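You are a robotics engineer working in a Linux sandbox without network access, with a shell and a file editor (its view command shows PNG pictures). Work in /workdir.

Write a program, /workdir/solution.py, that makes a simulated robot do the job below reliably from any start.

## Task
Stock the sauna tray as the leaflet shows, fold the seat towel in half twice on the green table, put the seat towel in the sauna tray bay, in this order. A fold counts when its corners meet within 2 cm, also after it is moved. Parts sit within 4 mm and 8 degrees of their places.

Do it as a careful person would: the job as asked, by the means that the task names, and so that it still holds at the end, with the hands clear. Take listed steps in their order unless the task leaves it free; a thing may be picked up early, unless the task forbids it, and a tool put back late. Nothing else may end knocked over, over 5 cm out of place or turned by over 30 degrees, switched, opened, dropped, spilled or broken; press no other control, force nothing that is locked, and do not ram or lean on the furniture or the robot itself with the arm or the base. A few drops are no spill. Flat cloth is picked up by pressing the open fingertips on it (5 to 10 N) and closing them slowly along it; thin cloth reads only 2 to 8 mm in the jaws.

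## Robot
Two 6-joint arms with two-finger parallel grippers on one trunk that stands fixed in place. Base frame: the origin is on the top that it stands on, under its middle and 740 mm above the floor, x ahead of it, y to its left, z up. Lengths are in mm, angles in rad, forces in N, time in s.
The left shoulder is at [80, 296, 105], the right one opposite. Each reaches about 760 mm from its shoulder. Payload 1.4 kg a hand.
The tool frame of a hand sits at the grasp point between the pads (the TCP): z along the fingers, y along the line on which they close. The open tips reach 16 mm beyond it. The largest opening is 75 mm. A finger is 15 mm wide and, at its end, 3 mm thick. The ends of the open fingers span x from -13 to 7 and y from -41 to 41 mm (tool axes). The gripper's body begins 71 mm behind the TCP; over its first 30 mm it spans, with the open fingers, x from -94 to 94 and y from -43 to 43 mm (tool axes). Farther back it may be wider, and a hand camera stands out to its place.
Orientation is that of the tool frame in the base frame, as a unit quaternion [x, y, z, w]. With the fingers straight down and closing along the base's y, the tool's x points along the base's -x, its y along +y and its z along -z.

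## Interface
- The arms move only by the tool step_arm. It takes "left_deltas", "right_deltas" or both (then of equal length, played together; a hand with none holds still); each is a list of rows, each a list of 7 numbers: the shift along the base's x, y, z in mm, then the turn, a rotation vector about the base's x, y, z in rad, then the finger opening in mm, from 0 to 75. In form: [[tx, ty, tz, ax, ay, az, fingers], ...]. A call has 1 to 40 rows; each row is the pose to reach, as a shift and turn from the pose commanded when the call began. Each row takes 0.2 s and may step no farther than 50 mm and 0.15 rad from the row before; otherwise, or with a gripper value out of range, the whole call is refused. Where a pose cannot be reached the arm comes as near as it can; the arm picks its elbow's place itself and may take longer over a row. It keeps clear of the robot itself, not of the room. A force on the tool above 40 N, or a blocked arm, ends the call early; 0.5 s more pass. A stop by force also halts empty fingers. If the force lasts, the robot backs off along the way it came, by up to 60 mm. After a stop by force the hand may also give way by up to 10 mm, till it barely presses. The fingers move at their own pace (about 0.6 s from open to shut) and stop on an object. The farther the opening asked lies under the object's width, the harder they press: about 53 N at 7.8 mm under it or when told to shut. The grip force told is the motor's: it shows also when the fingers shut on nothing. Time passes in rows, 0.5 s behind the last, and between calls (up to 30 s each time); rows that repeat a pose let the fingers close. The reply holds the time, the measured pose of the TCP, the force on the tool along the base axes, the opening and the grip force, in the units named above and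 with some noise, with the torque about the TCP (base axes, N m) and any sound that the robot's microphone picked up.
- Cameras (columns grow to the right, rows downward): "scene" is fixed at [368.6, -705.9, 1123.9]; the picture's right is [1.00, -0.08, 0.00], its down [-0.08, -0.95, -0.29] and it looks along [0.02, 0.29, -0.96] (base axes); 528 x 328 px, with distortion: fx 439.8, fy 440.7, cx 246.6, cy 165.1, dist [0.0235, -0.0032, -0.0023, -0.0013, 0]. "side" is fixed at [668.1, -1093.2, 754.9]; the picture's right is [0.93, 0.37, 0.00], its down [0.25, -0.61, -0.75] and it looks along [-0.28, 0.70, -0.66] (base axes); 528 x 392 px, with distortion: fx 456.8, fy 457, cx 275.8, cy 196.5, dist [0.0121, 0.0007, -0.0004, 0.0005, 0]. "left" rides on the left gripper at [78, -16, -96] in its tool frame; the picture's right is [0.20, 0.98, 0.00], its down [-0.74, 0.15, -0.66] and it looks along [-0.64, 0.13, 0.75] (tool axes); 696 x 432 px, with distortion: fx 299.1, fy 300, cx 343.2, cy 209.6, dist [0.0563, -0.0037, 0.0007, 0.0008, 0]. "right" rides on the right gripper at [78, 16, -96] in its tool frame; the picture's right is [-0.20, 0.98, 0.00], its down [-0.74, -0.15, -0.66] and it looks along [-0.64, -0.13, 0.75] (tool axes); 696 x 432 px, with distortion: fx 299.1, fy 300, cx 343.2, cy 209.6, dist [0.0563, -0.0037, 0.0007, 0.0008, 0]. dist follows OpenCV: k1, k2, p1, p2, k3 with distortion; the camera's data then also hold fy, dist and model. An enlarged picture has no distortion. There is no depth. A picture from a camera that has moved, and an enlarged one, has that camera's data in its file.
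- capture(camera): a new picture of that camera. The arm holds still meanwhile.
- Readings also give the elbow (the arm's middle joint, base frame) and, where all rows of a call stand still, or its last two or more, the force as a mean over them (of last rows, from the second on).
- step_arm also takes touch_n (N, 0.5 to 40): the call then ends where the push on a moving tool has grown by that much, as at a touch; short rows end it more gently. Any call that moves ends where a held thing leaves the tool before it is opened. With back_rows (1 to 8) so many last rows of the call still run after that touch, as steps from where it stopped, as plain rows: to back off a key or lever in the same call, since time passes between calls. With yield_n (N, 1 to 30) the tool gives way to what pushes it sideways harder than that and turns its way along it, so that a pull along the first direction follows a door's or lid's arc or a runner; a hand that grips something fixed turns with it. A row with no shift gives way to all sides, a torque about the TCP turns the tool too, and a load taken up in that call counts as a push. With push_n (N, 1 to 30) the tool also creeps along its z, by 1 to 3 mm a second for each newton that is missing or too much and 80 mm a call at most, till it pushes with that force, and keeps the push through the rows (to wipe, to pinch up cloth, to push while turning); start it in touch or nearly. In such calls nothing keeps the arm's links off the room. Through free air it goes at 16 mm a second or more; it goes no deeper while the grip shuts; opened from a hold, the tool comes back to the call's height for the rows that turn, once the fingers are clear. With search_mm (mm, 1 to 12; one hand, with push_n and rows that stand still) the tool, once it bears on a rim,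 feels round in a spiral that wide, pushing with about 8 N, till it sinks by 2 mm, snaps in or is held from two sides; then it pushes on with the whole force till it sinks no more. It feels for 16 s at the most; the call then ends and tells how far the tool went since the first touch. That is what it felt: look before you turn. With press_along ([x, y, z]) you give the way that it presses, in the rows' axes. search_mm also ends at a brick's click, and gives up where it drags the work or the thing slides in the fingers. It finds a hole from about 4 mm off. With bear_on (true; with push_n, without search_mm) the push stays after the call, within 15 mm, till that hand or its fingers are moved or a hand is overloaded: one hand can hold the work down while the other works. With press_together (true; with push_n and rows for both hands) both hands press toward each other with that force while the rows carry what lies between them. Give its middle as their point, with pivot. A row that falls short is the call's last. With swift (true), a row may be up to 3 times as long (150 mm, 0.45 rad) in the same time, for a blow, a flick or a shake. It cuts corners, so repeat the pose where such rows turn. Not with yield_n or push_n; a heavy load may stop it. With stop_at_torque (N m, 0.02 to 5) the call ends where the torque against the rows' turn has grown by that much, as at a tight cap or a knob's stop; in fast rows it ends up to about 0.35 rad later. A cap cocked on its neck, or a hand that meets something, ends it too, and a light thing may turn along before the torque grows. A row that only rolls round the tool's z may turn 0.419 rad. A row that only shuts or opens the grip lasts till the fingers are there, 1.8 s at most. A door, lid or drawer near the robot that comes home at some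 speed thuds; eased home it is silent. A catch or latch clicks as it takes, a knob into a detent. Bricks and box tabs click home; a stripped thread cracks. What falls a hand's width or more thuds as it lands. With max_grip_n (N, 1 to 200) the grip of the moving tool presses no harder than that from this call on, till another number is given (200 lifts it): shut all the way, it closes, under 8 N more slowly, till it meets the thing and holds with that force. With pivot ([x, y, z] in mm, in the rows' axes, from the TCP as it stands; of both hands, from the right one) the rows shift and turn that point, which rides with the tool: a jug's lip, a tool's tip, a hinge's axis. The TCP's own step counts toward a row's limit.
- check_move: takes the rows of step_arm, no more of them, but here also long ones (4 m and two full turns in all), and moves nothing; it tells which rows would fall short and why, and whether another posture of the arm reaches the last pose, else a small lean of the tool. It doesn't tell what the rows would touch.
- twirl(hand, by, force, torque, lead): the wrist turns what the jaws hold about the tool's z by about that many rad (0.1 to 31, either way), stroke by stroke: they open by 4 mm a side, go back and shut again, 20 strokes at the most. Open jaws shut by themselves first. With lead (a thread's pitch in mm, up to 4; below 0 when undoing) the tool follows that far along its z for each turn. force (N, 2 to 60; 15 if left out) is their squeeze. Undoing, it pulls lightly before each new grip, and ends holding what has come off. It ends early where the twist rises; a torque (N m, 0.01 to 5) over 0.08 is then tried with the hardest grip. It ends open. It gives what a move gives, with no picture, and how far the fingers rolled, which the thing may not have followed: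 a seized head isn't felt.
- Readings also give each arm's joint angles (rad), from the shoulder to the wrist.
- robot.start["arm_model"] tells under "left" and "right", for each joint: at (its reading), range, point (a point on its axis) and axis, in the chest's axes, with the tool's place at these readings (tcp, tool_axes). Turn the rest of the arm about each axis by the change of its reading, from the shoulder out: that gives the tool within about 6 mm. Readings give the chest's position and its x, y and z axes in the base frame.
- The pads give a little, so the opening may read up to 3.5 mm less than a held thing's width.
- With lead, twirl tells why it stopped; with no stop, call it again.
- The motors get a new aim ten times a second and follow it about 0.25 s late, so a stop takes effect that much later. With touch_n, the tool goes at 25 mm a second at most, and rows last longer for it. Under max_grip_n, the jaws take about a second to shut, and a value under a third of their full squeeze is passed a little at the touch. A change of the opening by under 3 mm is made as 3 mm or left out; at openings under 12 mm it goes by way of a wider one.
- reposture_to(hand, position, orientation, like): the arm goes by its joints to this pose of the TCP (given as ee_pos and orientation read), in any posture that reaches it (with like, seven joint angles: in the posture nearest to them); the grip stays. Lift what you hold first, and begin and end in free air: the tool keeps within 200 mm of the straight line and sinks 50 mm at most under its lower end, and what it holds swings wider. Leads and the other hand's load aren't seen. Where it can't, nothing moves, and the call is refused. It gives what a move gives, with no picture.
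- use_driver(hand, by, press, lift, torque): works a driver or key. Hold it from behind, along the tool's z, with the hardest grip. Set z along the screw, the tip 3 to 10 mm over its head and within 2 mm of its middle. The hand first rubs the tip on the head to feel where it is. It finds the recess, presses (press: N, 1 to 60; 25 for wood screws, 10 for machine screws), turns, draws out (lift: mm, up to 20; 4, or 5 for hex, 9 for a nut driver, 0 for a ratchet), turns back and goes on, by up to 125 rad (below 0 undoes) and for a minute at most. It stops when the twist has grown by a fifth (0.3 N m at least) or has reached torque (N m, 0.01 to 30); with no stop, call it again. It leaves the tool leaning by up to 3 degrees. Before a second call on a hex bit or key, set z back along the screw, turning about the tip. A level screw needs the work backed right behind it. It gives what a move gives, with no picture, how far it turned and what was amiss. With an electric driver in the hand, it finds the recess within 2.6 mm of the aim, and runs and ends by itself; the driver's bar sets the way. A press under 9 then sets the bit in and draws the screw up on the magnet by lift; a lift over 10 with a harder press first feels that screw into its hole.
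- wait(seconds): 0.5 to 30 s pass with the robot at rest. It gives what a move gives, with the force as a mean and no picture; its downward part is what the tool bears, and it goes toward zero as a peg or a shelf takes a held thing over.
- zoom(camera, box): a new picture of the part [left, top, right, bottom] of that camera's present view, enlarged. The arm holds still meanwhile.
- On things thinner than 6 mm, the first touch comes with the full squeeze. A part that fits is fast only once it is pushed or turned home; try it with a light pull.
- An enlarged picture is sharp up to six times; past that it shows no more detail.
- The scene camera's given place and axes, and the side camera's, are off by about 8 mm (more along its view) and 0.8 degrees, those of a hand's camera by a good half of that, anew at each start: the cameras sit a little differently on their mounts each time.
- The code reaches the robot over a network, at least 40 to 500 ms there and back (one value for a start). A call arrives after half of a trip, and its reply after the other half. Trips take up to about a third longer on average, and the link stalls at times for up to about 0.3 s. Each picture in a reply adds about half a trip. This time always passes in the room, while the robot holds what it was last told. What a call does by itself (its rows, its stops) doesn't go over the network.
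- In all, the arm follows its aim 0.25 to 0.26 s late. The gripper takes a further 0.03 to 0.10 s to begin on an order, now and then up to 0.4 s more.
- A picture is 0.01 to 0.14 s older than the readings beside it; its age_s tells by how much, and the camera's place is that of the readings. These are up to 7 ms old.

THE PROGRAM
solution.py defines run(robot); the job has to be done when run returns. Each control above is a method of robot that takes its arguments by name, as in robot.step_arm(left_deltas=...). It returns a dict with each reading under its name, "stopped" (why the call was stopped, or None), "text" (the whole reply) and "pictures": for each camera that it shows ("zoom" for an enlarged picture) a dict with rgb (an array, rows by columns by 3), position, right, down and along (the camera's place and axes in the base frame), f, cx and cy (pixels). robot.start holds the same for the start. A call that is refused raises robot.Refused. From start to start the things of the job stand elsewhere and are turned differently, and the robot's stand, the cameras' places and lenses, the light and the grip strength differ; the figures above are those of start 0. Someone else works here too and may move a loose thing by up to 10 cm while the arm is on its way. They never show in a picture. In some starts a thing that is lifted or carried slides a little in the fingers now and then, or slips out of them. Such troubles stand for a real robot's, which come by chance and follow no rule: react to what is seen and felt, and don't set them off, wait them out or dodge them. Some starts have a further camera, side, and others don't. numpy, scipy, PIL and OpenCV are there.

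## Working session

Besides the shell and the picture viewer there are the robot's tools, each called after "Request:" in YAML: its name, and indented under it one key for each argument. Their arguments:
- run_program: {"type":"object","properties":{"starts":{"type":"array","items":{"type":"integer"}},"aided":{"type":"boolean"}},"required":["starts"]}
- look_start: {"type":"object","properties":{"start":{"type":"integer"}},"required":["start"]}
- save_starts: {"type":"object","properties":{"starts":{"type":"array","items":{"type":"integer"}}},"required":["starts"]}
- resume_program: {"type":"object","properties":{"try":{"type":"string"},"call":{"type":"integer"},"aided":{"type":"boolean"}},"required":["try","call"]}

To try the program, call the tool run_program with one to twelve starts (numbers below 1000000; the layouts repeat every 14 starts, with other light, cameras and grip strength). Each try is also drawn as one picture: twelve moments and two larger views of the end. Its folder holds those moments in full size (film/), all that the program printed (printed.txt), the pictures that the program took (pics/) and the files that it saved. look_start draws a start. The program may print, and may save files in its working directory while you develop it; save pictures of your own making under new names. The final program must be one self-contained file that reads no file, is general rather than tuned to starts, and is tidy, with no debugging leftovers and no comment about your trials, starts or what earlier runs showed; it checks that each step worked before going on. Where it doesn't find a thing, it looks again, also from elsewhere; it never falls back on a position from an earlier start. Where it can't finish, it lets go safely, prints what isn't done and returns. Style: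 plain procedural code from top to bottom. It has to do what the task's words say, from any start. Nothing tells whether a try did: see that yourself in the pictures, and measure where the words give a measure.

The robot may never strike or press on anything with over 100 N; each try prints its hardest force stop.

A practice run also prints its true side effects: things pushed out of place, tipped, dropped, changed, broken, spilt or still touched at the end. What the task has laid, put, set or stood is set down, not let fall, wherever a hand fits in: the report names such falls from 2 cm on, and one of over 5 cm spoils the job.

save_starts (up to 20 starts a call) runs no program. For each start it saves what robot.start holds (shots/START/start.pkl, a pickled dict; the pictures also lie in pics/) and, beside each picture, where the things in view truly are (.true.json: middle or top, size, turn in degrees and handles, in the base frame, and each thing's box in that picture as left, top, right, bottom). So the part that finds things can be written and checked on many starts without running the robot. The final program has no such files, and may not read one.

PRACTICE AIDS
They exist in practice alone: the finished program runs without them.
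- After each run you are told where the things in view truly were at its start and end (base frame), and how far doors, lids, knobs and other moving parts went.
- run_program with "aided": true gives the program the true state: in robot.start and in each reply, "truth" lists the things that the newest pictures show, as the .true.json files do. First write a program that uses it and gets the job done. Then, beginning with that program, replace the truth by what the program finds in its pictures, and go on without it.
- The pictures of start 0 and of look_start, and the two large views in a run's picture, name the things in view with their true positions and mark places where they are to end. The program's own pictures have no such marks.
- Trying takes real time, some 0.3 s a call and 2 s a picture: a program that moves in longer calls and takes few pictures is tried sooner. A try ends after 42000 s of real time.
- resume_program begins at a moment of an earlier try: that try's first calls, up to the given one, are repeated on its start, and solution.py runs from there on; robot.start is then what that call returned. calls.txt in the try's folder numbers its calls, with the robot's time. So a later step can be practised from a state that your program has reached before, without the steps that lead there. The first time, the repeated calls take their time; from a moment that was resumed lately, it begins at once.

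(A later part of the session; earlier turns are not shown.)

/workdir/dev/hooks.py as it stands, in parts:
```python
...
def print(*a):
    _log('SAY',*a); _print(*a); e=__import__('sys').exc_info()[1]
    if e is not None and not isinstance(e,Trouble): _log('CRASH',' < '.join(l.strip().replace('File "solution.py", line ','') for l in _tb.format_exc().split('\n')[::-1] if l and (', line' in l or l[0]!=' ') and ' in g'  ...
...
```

```bash
cd /workdir && wc -l dev/src/*.py && cat dev/src/80_stocking.py
```

```text
   127 dev/src/10_geometry.py
    28 dev/src/15_body.py
   142 dev/src/20_things.py
   251 dev/src/30_vision.py
   160 dev/src/40_arms.py
   168 dev/src/50_planning.py
   399 dev/src/60_survey.py
   195 dev/src/70_grasps.py
   396 dev/src/80_stocking.py
   312 dev/src/90_cloth.py
   183 dev/src/92_spreading.py
   172 dev/src/95_folding.py
    54 dev/src/99_run.py
  2587 total


# ---------------------------------------------------------------- stocking the tray

GRIP_FORCE = 55
POCKET_DEPTH = TRAY_SIZE[2] - TRAY_FLOOR
PRESS = {"push_n": 7, "press_along": [0, 0, -1]}


def share_in_sight(view, thing, pose):
    return in_sight(view, project(view, apply(pose, thing.skin[:, :3]))).mean()


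def sight(job, view, name):
    """A loose part's pose in a view, or None if it is not near where it was. In deep shade its outline has to do."""
    part, pose = PARTS[name], job.poses[name]
    view = hide_parts(job, view, pose)
    doubt = resting_doubt(part, pose, 4, 0.1) + doubt_about(pose, view.pose, 1, 0.003)
    outlined, _, share = fit_edges(view, part, pose, pose, doubt, 7)
    by_outline = SimpleNamespace(pose=outlined, share=share, colour=colour_scores(view, part, outlined[None])[0])
    found = max(by_outline, locate(view, part, pose, doubt), key=merit)
    other = found.share < 0.55 and find_near(job, view, name, middle_of(part, pose), 40)
    if other and other.share > 0.55 and merit(other) > max(merit(found) + 0.2, 1.1):
        return other.pose
    return found.pose if found.share > 0.62 or (merit(found) > 0.7 and found.colour > 0.15) else None


def park(job, hand):
    if abs(joints_now(job, hand) - PARKED[hand]).max() > 0.05:
        travel(job, hand, PARKED[hand])


def face(job, hand, point, near, far):
    """Take a hand's camera to a nearby view of the point, as much from above as can be."""
    outward = (point - arm_foot(hand)) * [1, 1, 0]
    point = point + unit(outward) * max(95 - norm(outward), 0)
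    postures = viewpoints(job, hand, point, near, far, point + 40 * grid([-1, 1], [-1, 1], [-1, 1]) if norm(outward) < 220 else None)
    slant = true_links(job, hand, postures)[3][:, 2, 2]
    effort = abs(postures - joints_now(job, hand)).sum(1) + abs(postures[:, 4:] - [np.pi / 2, 0]).sum(1) + 3 * slant
    effort += job.rng.uniform(0, 0.6, len(effort))
    travel(job, hand, postures[effort.argmin()])


def forget(job, name):
    job.hints.append(middle_of(PARTS[name], job.poses.pop(name)))


def check_parts(job, camera):
    """Forget the places of loose parts that should be in the camera's view and are not."""
    view = look(job, camera)
    for name, pose in list(job.poses.items()):
        close = norm(pose[:3, 3] - view.pose[:3, 3]) < 1.8 * view.pose[2, 3]
        if name not in job.stocked and close and share_in_sight(hide_parts(job, view, pose), PARTS[name], pose) > 0.7:
            found = sight(job, view if camera in SIDE else look(job, camera, around(PARTS[name], pose, 30)), name)
            if found is None:
                forget(job, name)
            elif camera in SIDE:
                job.poses[name] = found


def check_tray(job):
    """Look whether the tray, with what stands in it, has been moved."""
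    park(job, "right")
    tray = find_tray(job)
    if norm(around(TRAY, tray, 0) - around(TRAY, job.tray, 0), axis=1).max() > 12:
        job.tray, change = level(tray), level(tray) @ inv(job.tray)
        job.poses.update({name: change @ job.poses[name] for name in job.stocked})


def search(job, name):
    """Check tray and parts with the scene camera, and look for what is missing, also from the hand."""
    check_tray(job)
    check_parts(job, "scene")
    if len(job.poses) < len(PARTS):
        find_parts(job, "scene")
    tour = [(0.9, 480), (-0.9, 450), (1.6, 300), (0.2, 480), (0.7, 300), (-0.7, 300), (-0.4, 500), (0, 280)]
    for count in range(18):
        if len(job.poses) < len(PARTS) and tour:
            if not job.hints or (count > 1 and count % 2):
                bearing, reach = tour.pop()
                job.hints.append(arm_foot("right") * [1, 1, 0] + reach * turn(2, bearing)[:3, 0])
            face(job, "right", job.hints.pop(), 240, 360)
            find_parts(job, "right", max(1.03 - 0.04 * count, 0.87))
    job.hints = []
    if name not in job.poses:
        check_pocket(job, name)
    if name not in job.poses:
        raise Trouble(f"the {name} is not to be seen")


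def look_over(job, name):
    """Check the loose parts from above the named one, and look anew for those that are not in their places."""
    if len(job.poses) < len(PARTS):
        search(job, name)
    for _ in range(3):
        face(job, "right", middle_of(PARTS[name], job.poses[name]), 230, 300)
        known = len(job.poses)
        check_parts(job, "right")
        if len(job.poses) < known:
            find_parts(job, "right")
        if len(job.poses) >= known and name in job.poses:
            return
        search(job, name)


def load_pose(job):
    return tool_now(job, "right") @ job.load.held


def tool_for(job, pose):
    """The tool's pose that gives the held part this pose."""
    return pose @ inv(job.load.held)


def slid(job):
    """How far the held part is thought to have slid in the fingers."""
    return norm(middle_of(PARTS[job.load.name], job.load.held) - middle_of(PARTS[job.load.name], job.load.taken))


def agreement(view, part, pose, doubt, reach):
    """How well the view's edges and colours bear out that the part is close to this pose."""
    pose, _, share = fit_edges(view, part, pose, pose, doubt, reach)
    return share + colour_scores(view, part, pose[None])[0] + edge_scores(view, outline(view, part, pose), pose[None], 1)[0]


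def see_load(job):
    """Note how far the held part has slid down and turned in the fingers, if its ends and colours clearly show that."""
    part, tool, pose = PARTS[job.load.name], tool_now(job, "right"), load_pose(job)
    view = hide_parts(job, look(job, "right"), pose)
    view.scale = view.lens[0, 0] / 130
    x, z, angle = grid(np.r_[0:5, -4:0], np.r_[0:5, -4:0], [0, -0.03, 0.03]).T
    moves = [shift(x, 0, z) @ turn(1, angle)]
    length, angle = grid(np.arange(7, 57, 1.5), np.arange(-0.35, 0.36, 0.025)).T
    for down in [-tool[2, :3], job.load.down][:1 + (-tool[2, :3] @ job.load.down < 0.95)]:
        moves.append(shift(*np.outer(unit(down * [1, 0, 1]), length)) @ turn(1, angle))
    poses, edges = tool @ np.vstack(moves) @ job.load.held, outline(view, part, pose)
    ends = edges[abs(edges[:, 3:] @ job.load.held[1, :3]) > 0.6]
    far = project(view, apply(pose, ends[:, :3]))[:, 1] < project(view, middle_of(part, pose)[None])[0, 1]
    scores = colour_scores(view, part, poses, 2) + sum(edge_scores(view, end, poses, 1.5) for end in (ends[far], ends[~far]) if len(end))
    if scores.max() > scores[:len(x)].max() + 0.15:
        job.load.held = inv(tool) @ poses[scores.argmax()]
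    job.load.down = -tool[2, :3]


def lower(job, hand, *goals, step=3.5):
    """Go gently through these poses till the hand meets something. Tells whether it did."""
    return play(job, paced({hand: straight(job, hand, *goals)}, step), touch_n=7) is not None


def lift(job, height, step=12):
    follow(job, {"right": straight(job, "right", raised(tool_now(job, "right"), height))}, step)


def stand_off(job, plan, opening):
    """How far back from its grasp, and how wide open, the hand can arrive without coming close to the part."""
    lengths, openings = np.arange(55, 116, 10), np.minimum(opening + np.array([0, 10, 20]), 75)
    path = joints_for(job, "right", backed_off(plan.pick, lengths))
    rooms = np.array([clearance(job, "right", path, wide, solids_but(job)) for wide in openings])
    rooms = np.minimum(rooms, 3 * np.minimum.accumulate(rooms, 1))
    i, j = np.unravel_index((np.minimum(rooms, 25) - 0.05 * lengths - 0.1 * openings[:, None]).argmax(), rooms.shape)
    return path[j], openings[i]


def take(job, plan):
    """Grasp a part and lift it. A posture in which that fails is barred for the next plans."""
    name, part, opening = plan.name, PARTS[plan.name], min(plan.width + PICK_PLAY, 75)
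    job.poses[name] = plan.pick @ inv(plan.grasp)
    job.barred.append(joints_for(job, "right", plan.pick))
    travel(job, "right", *stand_off(job, plan, opening))
    pose = sight(job, look(job, "right"), name)
    if pose is None or norm(around(part, pose, 0) - around(part, job.poses[name], 0), axis=1).max() > 14:
        forget(job, name)
        raise Trouble(f"the {name} is no longer where it was")
    away = norm((tool_now(job, "right") - plan.pick)[:3, 3])
    follow(job, {"right": straight(job, "right", *backed_off(pose @ plan.grasp, [away - 6, 45]))}, 12)
    follow(job, {"right": straight(job, "right", pose @ plan.grasp)}, 10, {"right": opening})
    settle(job, "right", pose @ plan.grasp, 1.5, 2)
    if norm((tool_now(job, "right") - pose @ plan.grasp)[:3, 3]) > 7:
        let_go(job, opening)
        raise Trouble(f"the hand did not get down to the {name}")
    set_fingers(job, "right", [0] * 3, max_grip_n=GRIP_FORCE)
    tool = tool_now(job, "right")
    held = shift(0, -middle_of(part, inv(tool) @ pose)[1], 0) @ inv(tool) @ pose
    job.load = SimpleNamespace(name=name, width=plan.width, held=held, taken=held, down=-tool[2, :3])
    if not holding(job):
        let_go(job, opening)
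        raise Trouble(f"the fingers missed the {name}")
    del job.poses[name], job.barred[-1]
    lift(job, 38)
    see_load(job)


def let_go(job, opening):
    """Open the fingers and draw them back till they are clear, or as far as there is room."""
    job.load = None
    set_fingers(job, "right", [min(opening, 75)] * 2)
    lengths = np.arange(0, 121, 5)
    path = joints_for(job, "right", backed_off(tool_now(job, "right"), lengths))
    room = clearance(job, "right", path, gap(job, "right"), solids_but(job))
    usable = np.cumprod((joint_room(path) > -0.02) & ((lengths <= 55) | (room > 2)))
    gain = np.minimum(room, 18) + np.minimum(lengths, 55) - 0.03 * lengths
    follow(job, {"right": path[:max(2, np.where(usable, gain, -np.inf).argmax() + 1)]}, 12)


def nudge(job, name):
    """Slide a part that can't be grasped where it is."""
    tool, way = plan_nudge(job, name)
    travel(job, "right", joints_for(job, "right", raised(tool, 35)), 3)
    lower(job, "right", tool, shift(0, 0, -8) @ tool)
    play(job, paced({"right": straight(job, "right", way @ tool_now(job, "right"))}, 5), **PRESS)
    job.poses[name] = way @ job.poses[name]
    lift(job, 35)


def carry(job, goal):
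    """Bring the held part over a pose, high enough to allow for its sliding down on the way, and look at it there."""
    part = PARTS[job.load.name]
    points = apply(job.load.held, np.vstack([part.skin[::7, :3], part.pieces[0][::19]]))
    height, lean = grid([58, 46, 34, 22, 14], [0, 0.15, 0.3]).T
    tool = tool_for(job, goal)
    outward = shift(*tool[:3, 3]) @ turn(2, heading(tool[:3, 3] - arm_foot("right")))
    postures = joints_for(job, "right", shift(0, 0, height) @ outward @ turn(1, -lean) @ inv(outward) @ tool)
    room = clearance(job, "right", postures, job.load.width, solids_but(job), np.c_[points, np.full(len(points), 2)])
    best = (np.minimum(room, 16) + 0.2 * height - 10 * lean).argmax()
    points = np.vstack([points, points - tool[2, :3] * np.clip(room[best] - 12, 0, 25)])
    travel(job, "right", postures[best], load=np.c_[points, np.full(len(points), 2)])
    see_load(job)


def set_down(job, rest):
    """Put the held part on the table."""
    carry(job, rest)
    lower(job, "right", *tool_for(job, shift(0, 0, [20, -15 - slid(job)]) @ rest), step=4)
    job.poses[job.load.name] = flattened(job, job.load.name, load_pose(job))
    let_go(job, job.load.width + PICK_PLAY)


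def see_tray(job):
    """The tray's pose as the hand's camera sees it, past any part that it holds."""
    view = hide_parts(job, look(job, "right"))
    for piece in PARTS[job.load.name].pieces if job.load else []:
        hide(view, apply(load_pose(job), piece))
    doubt = doubt_about(job.tray, view.pose, 1.5, 0.005) + resting_doubt(TRAY, job.tray, 1.5, 0.008)
    tray, _, share = fit_edges(view, TRAY, job.tray, job.tray, doubt, 7)
    if share < 0.3 and in_sight(view, project(view, apply(tray, TRAY.edges[:, :3]))).sum() > 80:
        raise Trouble("the tray is no longer where it was")
    return tray


def tipped(part, side, stages):
    """Poses of a part over its seat as it leans towards a corner.

    A stage gives the share of the lean, how far the corner is inside the walls, and how far under the rim.
    """
    lean = np.cross([0, 0, 1], side * (0.2 if part.round else np.minimum(4.5 / part.size, 0.17)))
    corner = side * part.size / 2
    poses = [to_pose([*corner - inset * side + [0, 0, POCKET_DEPTH - sunk], *share * lean]) for share, inset, sunk in stages]
    return poses @ shift(*-corner)


def roomiest_sides(job, seated):
    """The corners towards which the held part can lean over its pocket, those with the most room first."""
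    part = PARTS[job.load.name]
    sides = rings([(1, 0)], 8) if part.round else grid([-1, 1], [-1, 1], [0])
    tools = tool_for(job, seated @ [tipped(part, side, [(1, 4, -6), (1, -4, 4)]) for side in sides])
    top = apply(job.load.held, part.pieces[0][part.pieces[0][:, 2] > 40])
    room = clearance(job, "right", joints_for(job, "right", tools), job.load.width, solids_but(job), np.c_[top, 0 * top[:, 0]]).min(1)
    return sides[np.argsort(-room)][:(room > min(room.max() - 1, 6)).sum()]


def tip_in(job, seat, side):
    """Dip the held part into its pocket by a corner, draw it against the walls, right it and lower it.

    Gives how deep it went in, or 0 if it strayed from the pocket.
    """
    part, seated = PARTS[job.load.name], job.tray @ seat
    high, low, dipped = tipped(part, side, [(1, 4.5, -11), (1, 4.5, -5), (1, 4.5, 13)])
    if not lower(job, "right", tool_for(job, seated @ high), step=5):
        seated = see_tray(job) @ seat
        lower(job, "right", *tool_for(job, seated @ [low, dipped]), step=3)
    beyond = POCKET_DEPTH - apply(inv(seated) @ load_pose(job), side[None] * part.size / 2)[0, 2] - 3.5
    felt = beyond * (beyond < 4)
    job.load.held = inv(tool_now(job, "right")) @ shift(0, 0, felt) @ load_pose(job)
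    stages = [(1, 1, 3), (1, -3, 3), (1, -6, 3.5), *np.linspace((0.8, -6, 4), (0, -6, 6), 6), (0, -4, 7), (0, -2, 7), (0, -1, 7)]
    poses = tool_for(job, shift(0, 0, felt - beyond) @ seated @ tipped(part, side, stages))
    play(job, {"right": reachable(job, "right", poses)}, touch_n=22)
    for drop, step in ((7, 2), (32, 3.5), (14, 3.5)):
        lower(job, "right", shift(0, 0, -drop) @ tool_now(job, "right"), step=step)
        *aside, height = (inv(seated) @ load_pose(job))[:3, 3]
        if norm(aside) > 9 or not 4 < height < POCKET_DEPTH - 5:
            break
    return (POCKET_DEPTH - height) * (norm(aside) < 9)


def seat_merits(job, name, tray):
    """How well the hand's camera shows the part standing in its pocket of a tray with this pose, and standing on the rim."""
    part, pose, merits = PARTS[name], tray @ inv(job.tray) @ job.poses[name], []
    view = hide_parts(job, look(job, "right", around(part, pose, 45)), job.poses[name])
    view.floor, view.scale = TRAY_SIZE[2] + 2, view.lens[0, 0] / norm((pose - view.pose)[:3, 3])
    for height in (0, POCKET_DEPTH):
        stance = shift(0, 0, height) @ pose
        merits.append(agreement(view, part, stance, doubt_about(stance, stance, (2.5, 2.5, 1.5), 0.02), 6))
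    return merits


def check_pocket(job, name):
    """Look at a part's pocket, from up to three places, and note whether the part stands in it."""
    job.poses[name], merits = pocket_pose(job, name), []
    for reach in (200, 260, 320):
        face(job, "right", middle_of(PARTS[name], job.poses[name]), reach, reach + 60)
        merits.append(seat_merits(job, name, job.tray))
        if max(merits[-1]) < 1.0:
            merits[-1] = np.maximum(merits[-1], seat_merits(job, name, see_tray(job)))
        seated, perched = np.mean(merits, 0)
        if seated > max(1.0, perched + 0.15) or seated < 0.4:
            break
    job.stocked = [other for other in job.stocked if other != name]
    if seated > max(0.8, perched):
        job.stocked.append(name)
    else:
        del job.poses[name]


def insert(job, rest):
    """Stand the held part in its pocket."""
    name, seat = job.load.name, inv(job.tray) @ rest
    if not slid(job):
        carry(job, shift(0, 0, POCKET_DEPTH) @ rest)
    for attempt in range(4):
        if slid(job) > 6:
            raise Trouble(f"the {name} has slid in the fingers")
        sides = roomiest_sides(job, job.tray @ seat)
        if tip_in(job, seat, sides[attempt % len(sides)]) > POCKET_DEPTH - 8:
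            job.poses[name] = pocket_pose(job, name)
            let_go(job, job.load.width + RELEASE_PLAY)
            return check_pocket(job, name)
        lift(job, max(TRAY_SIZE[2] - load_pose(job)[2, 3], 0) + 14, 8)
    raise Trouble(f"the {name} does not go into its pocket")


def note_slip(job):
    """A bottle that slips may stay caught by its cap; anything else has fallen where the hand is."""
    part = PARTS[job.load.name]
    if part.round and 15 < gap(job, "right") < job.load.width:
        job.load.held = job.load.held @ shift(0, 0, inv(job.load.held)[2, 3] - part.size[2] - 3)
        job.load.width, job.load.taken = gap(job, "right") + 1, job.load.held @ shift(0, 0, 8)
    else:
        job.hints.append(middle_of(part, load_pose(job)) * [1, 1, 0])
        job.load = None
        set_fingers(job, "right", [gap(job, "right") + 8])


def recover(job, name):
    """After trouble, get the hand clear, put down what it holds, and look at everything again."""
    over_pocket = job.load and norm((load_pose(job) - pocket_pose(job, job.load.name))[:2, 3]) < 60
    if job.load and not holding(job):
        note_slip(job)
    for height in (40, 20):
        higher = joints_for(job, "right", raised(tool_now(job, "right"), height))
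        if tool_now(job, "right")[2, 3] < 140 and joint_room(higher) > 0:
            play(job, paced({"right": np.array([joints_now(job, "right"), higher])}, 10))
    if job.load:
        plan = plan_move(job, job.load.name, [part_solid(job.load.name, pocket_pose(job, job.load.name))], job.load.held)
        if not np.isfinite(plan.score):
            raise Trouble(f"there is no place to put down the {job.load.name}")
        set_down(job, plan.rest)
    elif over_pocket:
        check_pocket(job, name)
    search(job, name)


def stock(job, name):
    """Get a part into its pocket, by way of other moves if need be."""
    troubles, troubled = [], False
    for _ in range(40):
        try:
            if troubled:
                recover(job, name)
            if name not in job.stocked:
                look_over(job, name)
            if name not in job.stocked:
                plan, troubled = plan_step(job, name), False
                if not np.isfinite(plan.score):
                    nudge(job, name)
                    raise Trouble(f"the hand has no way to take the {name} where it was")
                take(job, plan)
                (insert if plan.pocket else set_down)(job, plan.rest)
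        except SETBACKS as trouble:
            troubles.append(str(trouble))
            if troubles.count(str(trouble)) > (9 if "in the fingers" in str(trouble) else 4):
                raise
            print(f"Trying again: {trouble}.")
            troubled = True
        if name in job.stocked:
            return
    raise Trouble(f"the {name} could not be stocked")
```

```bash
cd /workdir && cat dev/t144.py && cat dev/t111.py | head -60
```

```text
exec(open('/workdir/dev/load.py').read())
S=[]
for d in sorted(glob.glob('/workdir/runs/07[07]_*/log.txt')+glob.glob('/workdir/runs/08[2-9]_*/log.txt'))[int(sys.argv[1])::2]:
    run=d.split('/')[3]; L=[l for l in open(d) if '   held ' in l or ' TAKE\n' in l]
    if not L: continue
    try: R=Replay(run)
    except Exception: continue
    first=None; ev={e[1]:e for e in R.rec['events'] if e[0]=='locate' and e[4] is None}
    for l in L:
        if ' TAKE' in l: first=None; continue
        n=int(l.split()[3]); e=ev[n]; t=R.truth(n).get(NAMES[e[2]])
        if not t or n not in R.file: continue
        job=R.job(n); tool=tool_now(job,'right'); part=PARTS[e[2]]; job.poses.pop(e[2],None)
        c=apply(inv(tool),np.array([t['centre']]))[0]; s=dict(run=run,n=n,name=e[2],tool=tool,c=c,gap=gap(job,'right'),tilt=t['tilt'])
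        if first is None: first=s; s['held']=inv(tool)@e[3]
        held=first['held']; s.update(held=held,first=first['n'],dc=c-first['c'],err=c-middle_of(part,held),down=-first['tool'][2,:3])
        pose=tool@held; s['dtilt']=t['tilt']-np.degrees(np.arccos(pose[2,2])); v=hide_parts(job,R.view(n),pose); v.scale=v.lens[0,0]/130
        x,z,a=grid(np.r_[0:5,-4:0],np.r_[0:5,-4:0],[0,-0.03,0.03]).T; moves=[shift(x,0,z)@turn(1,a)]; g=[np.c_[0*x,a]]
        length,a=grid(np.arange(7,57,1.5),np.arange(-0.35,0.36,0.025)).T
        for down in [-tool[2,:3],s['down']][:1+(-tool[2,:3]@s['down']<0.95)]:
            moves.append(shift(*np.outer(unit(down*[1,0,1]),length))@turn(1,a)); g.append(np.c_[length,a])
        poses=tool@np.vstack(moves)@held; rows=outline(v,part,pose); m=abs(rows[:,3:]@held[1,:3])>0.6; ends=rows[m]
        far=project(v,apply(pose,ends[:,:3]))[:,1]<project(v,middle_of(part,pose)[None])[0,1]
        E=[edge_scores(v,r,poses,1.5) if len(r) else np.zeros(len(poses)) for r in (ends[far],ends[~far],rows[~m])]
        S.append(dict(s,g=np.float32(np.vstack(g)),e=np.float32(E),col=np.float32(colour_scores(v,part,poses,2)),mid=np.float32(middle_of(part,inv(tool)@poses)-middle_of(part,held))))
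pickle.dump(S,open('/workdir/tmp/held3_%s.pkl'%sys.argv[1],'wb')); print(len(S))
import pickle,numpy as np
from numpy.linalg import norm
S=pickle.load(open('/workdir/tmp/held2.pkl','rb'))
slid=np.array([norm(s['err'][[0,2]])>11 and s['err']@s['down']>9 for s in S]); still=np.array([norm(s['err'][[0,2]])<7 for s in S]); print(slid.sum(),still.sum())
for w in [(1,1,0,0),(1,1,1,0),(1,1,2,0),(1,1,4,0),(1,2,2,0),(1,2,4,0),(0.5,1,2,1),(0,0,1,1),(1,2,4,2),(1,3,4,0)]:
    gain=[];er=[]
    for s in S:
        sc=(w[0]*s['e'][0]+w[1]*s['e'][1]+w[2]*s['col']+w[3]*s['all'])/sum(w); m=s['g'][:,0]>5
        gain.append(sc[m].max()-sc[~m].max()); er.append(norm((s['mid'][np.where(m,sc,-9).argmax()]-s['err'])[[0,2]]))
    gain=np.array(gain); print(w,'still',np.percentile(gain[still],[50,90,97,99]).round(3),'slid',np.sort(gain[slid])[:10].round(3),'err',np.percentile(np.array(er)[slid],[50,85]).round())
```

```bash
cd /workdir && cat > dev/t145.py <<'EOF'
import pickle,numpy as np
from numpy.linalg import norm
np.set_printoptions(linewidth=200,suppress=True,precision=2)
S=pickle.load(open('/workdir/tmp/held3_0.pkl','rb'))+pickle.load(open('/workdir/tmp/held3_1.pkl','rb'))
slid=np.array([norm(s['err'][[0,2]])>11 and s['err']@s['down']>9 for s in S]); still=np.array([norm(s['err'][[0,2]])<8 for s in S]); print(len(S),slid.sum(),still.sum())
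for s,a,b in zip(S,slid,still):
    sc=s['e'][0]+s['e'][1]+s['col']; m=s['g'][:,0]>5
    i=np.where(m,sc,-9).argmax(); j=np.where(~m,sc,-9).argmax()
    if a or sc[i]-sc[j]>0.12:
        print('SLID ' if a else 'still' if b else '?    ',s['run'],s['n'],s['name'][:6],'err',s['err'].round(),'dt %.0f'%s['dtilt'],'gain %.2f'%(sc[i]-sc[j]),s['g'][i],'best',s['e'][:,i],'%.2f'%s['col'][i],'null',s['e'][:,j],'%.2f'%s['col'][j])
EOF
python dev/t145.py | sort | cut -c1-170
```

```text
739 27 680
?     070_start144 202 sand t err [55.  4. 27.] dt 4 gain 0.48 [10.   -0.15] best [0.26 0.82 0.16] 0.10 null [-0.21  0.85  0.17] 0.05
?     070_start150 295 soap err [ 25.  -2. -10.] dt 98 gain 1.41 [13.    0.32] best [-0.06  0.66  0.38] 0.86 null [-0.11 -0.35  0.26] 0.50
?     070_start155 69 pumice err [ 4. -3.  7.] dt 5 gain 0.21 [10.  -0.1] best [0.54 0.74 0.53] 0.46 null [0.45 0.66 0.27] 0.41
SLID  070_start144 117 nail b err [-1.  3. 16.] dt -1 gain 0.78 [26.5  -0.15] best [0.67 0.36 0.38] 0.71 null [ 0.51 -0.19  0.24] 0.64
SLID  070_start144 237 tar bo err [20.  3. 20.] dt 1 gain 0.92 [26.5  -0.03] best [0.   0.94 0.5 ] 0.26 null [0.12 0.05 0.16] 0.11
SLID  070_start144 88 nail b err [ 1.  3. 17.] dt 5 gain 0.03 [14.5  -0.08] best [0.58 0.55 0.32] 0.56 null [0.48 0.74 0.26] 0.44
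SLID  070_start144 90 nail b err [ 3.  3. 15.] dt 5 gain 0.59 [16.    0.12] best [0.76 0.67 0.2 ] 0.38 null [0.33 0.54 0.22] 0.35
SLID  070_start150 114 nail b err [25. -1. 20.] dt 15 gain 0.12 [29.5  0.3] best [0.17 0.42 0.44] 0.78 null [0.18 0.61 0.28] 0.46
SLID  070_start150 175 soap err [31. -7. 19.] dt 6 gain 0.57 [37.   -0.05] best [-0.    0.85  0.46] 0.88 null [-0.09  0.62  0.34] 0.62
SLID  070_start150 208 soap err [21. -2. 16.] dt -1 gain 1.09 [20.5   0.17] best [0.54 0.79 0.51] 0.86 null [-0.05  0.53  0.37] 0.62
SLID  070_start150 210 soap err [19. -2. 16.] dt -1 gain 0.95 [23.5   0.05] best [0.84 0.67 0.8 ] 0.55 null [-0.11  0.76  0.49] 0.46
SLID  070_start150 238 soap err [41. -0. -3.] dt 43 gain 0.97 [23.5  0.2] best [0.   0.69 0.4 ] 0.64 null [-0.13  0.    0.28] 0.49
SLID  070_start150 264 soap err [28. -3. -3.] dt 90 gain 1.34 [25.   0.2] best [0.39 0.56 0.29] 0.83 null [-0.09 -0.04  0.21] 0.57
SLID  070_start150 267 soap err [22. -5.  0.] dt 72 gain 0.21 [8.5  0.35] best [-0.05  0.8   0.48] 0.59 null [-0.05  0.8   0.29] 0.38
SLID  070_start150 492 sand t err [ 9. -3. 15.] dt -1 gain 0.47 [13.  0.] best [0.74 0.44 0.4 ] 0.69 null [ 0.75 -0.02  0.32] 0.66
SLID  070_start150 495 sand t err [ 5. -2. 15.] dt -1 gain 0.53 [14.5  -0.05] best [0.64 0.4  0.36] 0.27 null [0.52 0.01 0.26] 0.25
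SLID  070_start150 85 nail b err [ 8.  1. 26.] dt 7 gain 1.01 [31.   -0.12] best [0.63 0.5  0.57] 0.72 null [ 0.33 -0.11  0.43] 0.61
SLID  070_start150 88 nail b err [ 6. -3. 27.] dt 6 gain 0.86 [29.5  -0.08] best [0.65 0.62 0.4 ] 0.48 null [-0.11  0.54  0.32] 0.44
SLID  070_start153 103 nail b err [ 6. -1. 11.] dt 5 gain 0.35 [14.5  -0.08] best [0.91 0.63 0.33] 0.40 null [0.83 0.41 0.33] 0.36
SLID  070_start153 64 pumice err [ 0. -2. 18.] dt 5 gain 0.69 [20.5  -0.08] best [0.43 0.58 0.29] 0.30 null [ 0.37 -0.1   0.23] 0.34
SLID  070_start153 66 pumice err [-0.  0. 18.] dt 4 gain -0.19 [17.5  -0.12] best [0.74 0.55 0.33] 0.31 null [0.86 0.54 0.29] 0.39
SLID  070_start154 110 soap err [-4.  2. 15.] dt -0 gain 0.91 [16.   -0.03] best [0.93 0.71 0.43] 0.67 null [0.69 0.18 0.18] 0.53
SLID  077_start168 83 nail b err [10.  1. 10.] dt 7 gain 0.48 [11.5  -0.03] best [0.74 0.37 0.28] 0.73 null [0.64 0.02 0.23] 0.70
SLID  077_start168 87 nail b err [ 9. -1. 10.] dt 3 gain 0.73 [14.5  -0.05] best [0.68 0.7  0.39] 0.74 null [0.55 0.11 0.32] 0.72
SLID  077_start169 61 pumice err [ 4. -3. 14.] dt 10 gain 0.73 [19.   -0.15] best [0.81 0.71 0.63] 0.16 null [0.69 0.06 0.49] 0.21
SLID  077_start169 64 pumice err [ 8. -4. 13.] dt -8 gain 0.32 [20.5 -0.1] best [0.51 0.53 0.38] 0.55 null [0.33 0.3  0.35] 0.63
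SLID  082_start175 280 birch  err [-8.  2. 14.] dt -0 gain 0.45 [17.5   0.03] best [0.7  0.68 0.21] 0.43 null [0.66 0.32 0.09] 0.37
SLID  082_start175 283 birch  err [-7.  2. 15.] dt -0 gain 0.42 [16.    0.03] best [0.81 0.74 0.25] 0.21 null [0.82 0.34 0.11] 0.18
SLID  083_start176 276 birch  err [13.  1.  6.] dt 3 gain 1.96 [13.  0.] best [0.96 0.96 0.52] 0.45 null [-0.09  0.24  0.35] 0.26
SLID  083_start176 280 birch  err [11.  3.  5.] dt 2 gain 2.06 [13.   -0.03] best [0.82 0.96 0.53] 0.30 null [-0.09 -0.15  0.4 ] 0.25
still 070_start147 60 pumice err [ 2.  1. -2.] dt -0 gain 0.14 [ 8.5  -0.25] best [0.31 0.34 0.14] 0.75 null [0.17 0.35 0.13] 0.73
still 070_start148 526 pumice err [-2. -2.  1.] dt -0 gain 0.14 [22.   -0.28] best [0.59 0.43 0.44] 0.48 null [0.55 0.34 0.45] 0.48
still 070_start148 578 nail b err [ 4. -1. -0.] dt -0 gain 0.34 [41.5  -0.08] best [0.93 0.74 0.42] 0.58 null [0.92 0.25 0.35] 0.75
still 070_start148 582 nail b err [-2. -0. -0.] dt 0 gain 0.46 [43.    0.17] best [0.89 0.77 0.17] 0.33 null [0.86 0.41 0.33] 0.26
still 077_start156 138 soap err [ 1.  0. -3.] dt -0 gain 0.51 [19.   -0.35] best [0.85 0.68 0.5 ] 0.41 null [0.96 0.12 0.58] 0.37
still 077_start156 88 nail b err [ 0. -3.  1.] dt 0 gain 0.27 [38.5  0.2] best [0.92 0.62 0.17] 0.21 null [0.9  0.39 0.32] 0.19
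still 082_start172 438 nail b err [ 3.  2. -1.] dt -0 gain 0.12 [7.   0.25] best [0.65 0.58 0.03] 0.62 null [0.56 0.55 0.09] 0.61
still 082_start173 200 sand t err [2. 3. 0.] dt 1 gain 0.36 [37.   -0.25] best [ 0.97 -0.04  0.26] 0.28 null [0.38 0.29 0.3 ] 0.19
still 082_start173 263 sand t err [3. 2. 1.] dt 1 gain 0.26 [53.5  -0.32] best [ 0.97 -0.01  0.37] 0.31 null [0.42 0.36 0.35] 0.24
still 082_start173 452 sand t err [ 3.  2. -1.] dt -0 gain 0.35 [53.5  -0.35] best [ 0.98 -0.02  0.28] 0.29 null [0.36 0.31 0.34] 0.22
still 083_start176 105 nail b err [ 3. -0.  0.] dt -0 gain 0.40 [43.   -0.08] best [0.94 0.84 0.43] 0.63 null [0.92 0.28 0.38] 0.81
still 083_start176 109 nail b err [ 1. -0. -1.] dt -1 gain 0.21 [46.   -0.03] best [0.76 0.71 0.19] 0.29 null [0.81 0.29 0.33] 0.45
still 083_start179 222 sand t err [3. 3. 0.] dt -0 gain 0.31 [41.5  -0.25] best [0.96 0.04 0.32] 0.33 null [0.31 0.44 0.34] 0.26
still 083_start182 214 sand t err [ 1.  0. -1.] dt 1 gain 0.21 [40.   0.3] best [0.   0.44 0.25] 0.50 null [0.   0.42 0.27] 0.30
still 083_start184 138 soap err [ 2. -0. -4.] dt -1 gain 0.21 [20.5  -0.32] best [0.8  0.61 0.37] 0.47 null [0.95 0.35 0.61] 0.36
still 083_start184 84 nail b err [-1.  1. -2.] dt -0 gain 0.14 [38.5 -0.1] best [0.87 0.71 0.47] 0.52 null [0.89 0.43 0.32] 0.64
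still 083_start184 88 nail b err [-0. -2.  0.] dt 0 gain 0.28 [41.5   0.17] best [0.93 0.58 0.16] 0.18 null [0.89 0.34 0.28] 0.18
```

```bash
cd /workdir && cat > dev/t146.py <<'EOF'
import pickle,numpy as np,itertools
from numpy.linalg import norm
np.set_printoptions(linewidth=200,suppress=True,precision=2)
S=pickle.load(open('/workdir/tmp/held3_0.pkl','rb'))+pickle.load(open('/workdir/tmp/held3_1.pkl','rb'))
slid=np.array([norm(s['err'][[0,2]])>11 and s['err']@s['down']>9 for s in S]); still=np.array([norm(s['err'][[0,2]])<8 for s in S])
out=[]
for wf,ws,wc,a,b in itertools.product([0.5,1],[0,1,2],[1,2],[0,0.005,0.01],[0,0.7,1.5]):
    gain=[];er=[]
    for s in S:
        sc=wf*s['e'][0]+s['e'][1]+ws*s['e'][2]+wc*s['col']-a*s['g'][:,0]-b*abs(s['g'][:,1]); m=s['g'][:,0]>5
        gain.append(sc[m].max()-sc[~m].max()); er.append(norm((s['mid'][np.where(m,sc,-9).argmax()]-s['err'])[[0,2]]))
    gain=np.array(gain); er=np.array(er)
    top=np.sort(gain[still])[::-1][:5]; low=np.sort(gain[slid])[:7]
    out.append((low[3:].mean()-top[:3].mean(),(wf,ws,wc,a,b),top,low,np.percentile(er[slid],[50,85]).round()))
for o in sorted(out,key=lambda o:-o[0])[:14]: print('%.2f'%o[0],*o[1:])
EOF
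python dev/t146.py
```

```text
0.29 (1, 2, 2, 0.005, 0.7) [0.13 0.11 0.1  0.06 0.06] [-0.34  0.03  0.15  0.2   0.44  0.45  0.54] [ 4. 11.]
0.27 (1, 2, 2, 0.01, 0.7) [ 0.07  0.07  0.   -0.01 -0.04] [-0.43 -0.07  0.07  0.13  0.3   0.37  0.49] [ 4. 11.]
0.27 (1, 2, 2, 0.01, 0) [0.2  0.08 0.08 0.07 0.02] [-0.37 -0.02  0.1   0.17  0.43  0.47  0.49] [ 4. 11.]
0.25 (1, 2, 2, 0.005, 0) [0.3  0.19 0.19 0.16 0.16] [-0.28  0.09  0.23  0.25  0.51  0.56  0.6 ] [ 5. 18.]
0.22 (0.5, 2, 2, 0.005, 0.7) [0.11 0.1  0.08 0.06 0.04] [-0.28 -0.12  0.1   0.14  0.24  0.43  0.46] [ 5. 11.]
0.22 (0.5, 2, 2, 0.01, 0.7) [ 0.05  0.01 -0.03 -0.06 -0.06] [-0.37 -0.22  0.02  0.07  0.16  0.31  0.36] [ 5. 11.]
0.22 (1, 2, 2, 0, 0.7) [0.3  0.28 0.27 0.26 0.25] [-0.26  0.14  0.26  0.28  0.53  0.58  0.61] [ 5. 18.]
0.20 (1, 2, 2, 0.005, 1.5) [0.15 0.09 0.06 0.05 0.02] [-0.43 -0.03  0.12  0.16  0.34  0.35  0.37] [ 5. 18.]
0.20 (0.5, 2, 2, 0.005, 1.5) [ 0.06  0.05  0.04  0.04 -0.01] [-0.36 -0.18  0.07  0.1   0.19  0.35  0.36] [ 5. 18.]
0.19 (1, 2, 1, 0.01, 0) [0.16 0.07 0.06 0.06 0.05] [-0.29  0.01  0.05  0.15  0.17  0.4   0.43] [ 4. 10.]
0.19 (1, 2, 2, 0, 0) [0.41 0.39 0.37 0.35 0.34] [-0.19  0.2   0.3   0.43  0.59  0.62  0.67] [ 5. 20.]
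0.18 (1, 2, 2, 0, 1.5) [0.28 0.25 0.21 0.21 0.2 ] [-0.34  0.07  0.2   0.22  0.45  0.46  0.59] [ 5. 18.]
0.18 (1, 1, 2, 0.005, 0.7) [0.2  0.13 0.09 0.06 0.06] [-0.38  0.08  0.09  0.2   0.27  0.35  0.46] [ 4. 10.]
0.18 (1, 1, 2, 0.01, 0) [0.28 0.12 0.08 0.07 0.02] [-0.4   0.03  0.05  0.18  0.31  0.43  0.44] [ 5. 10.]
```

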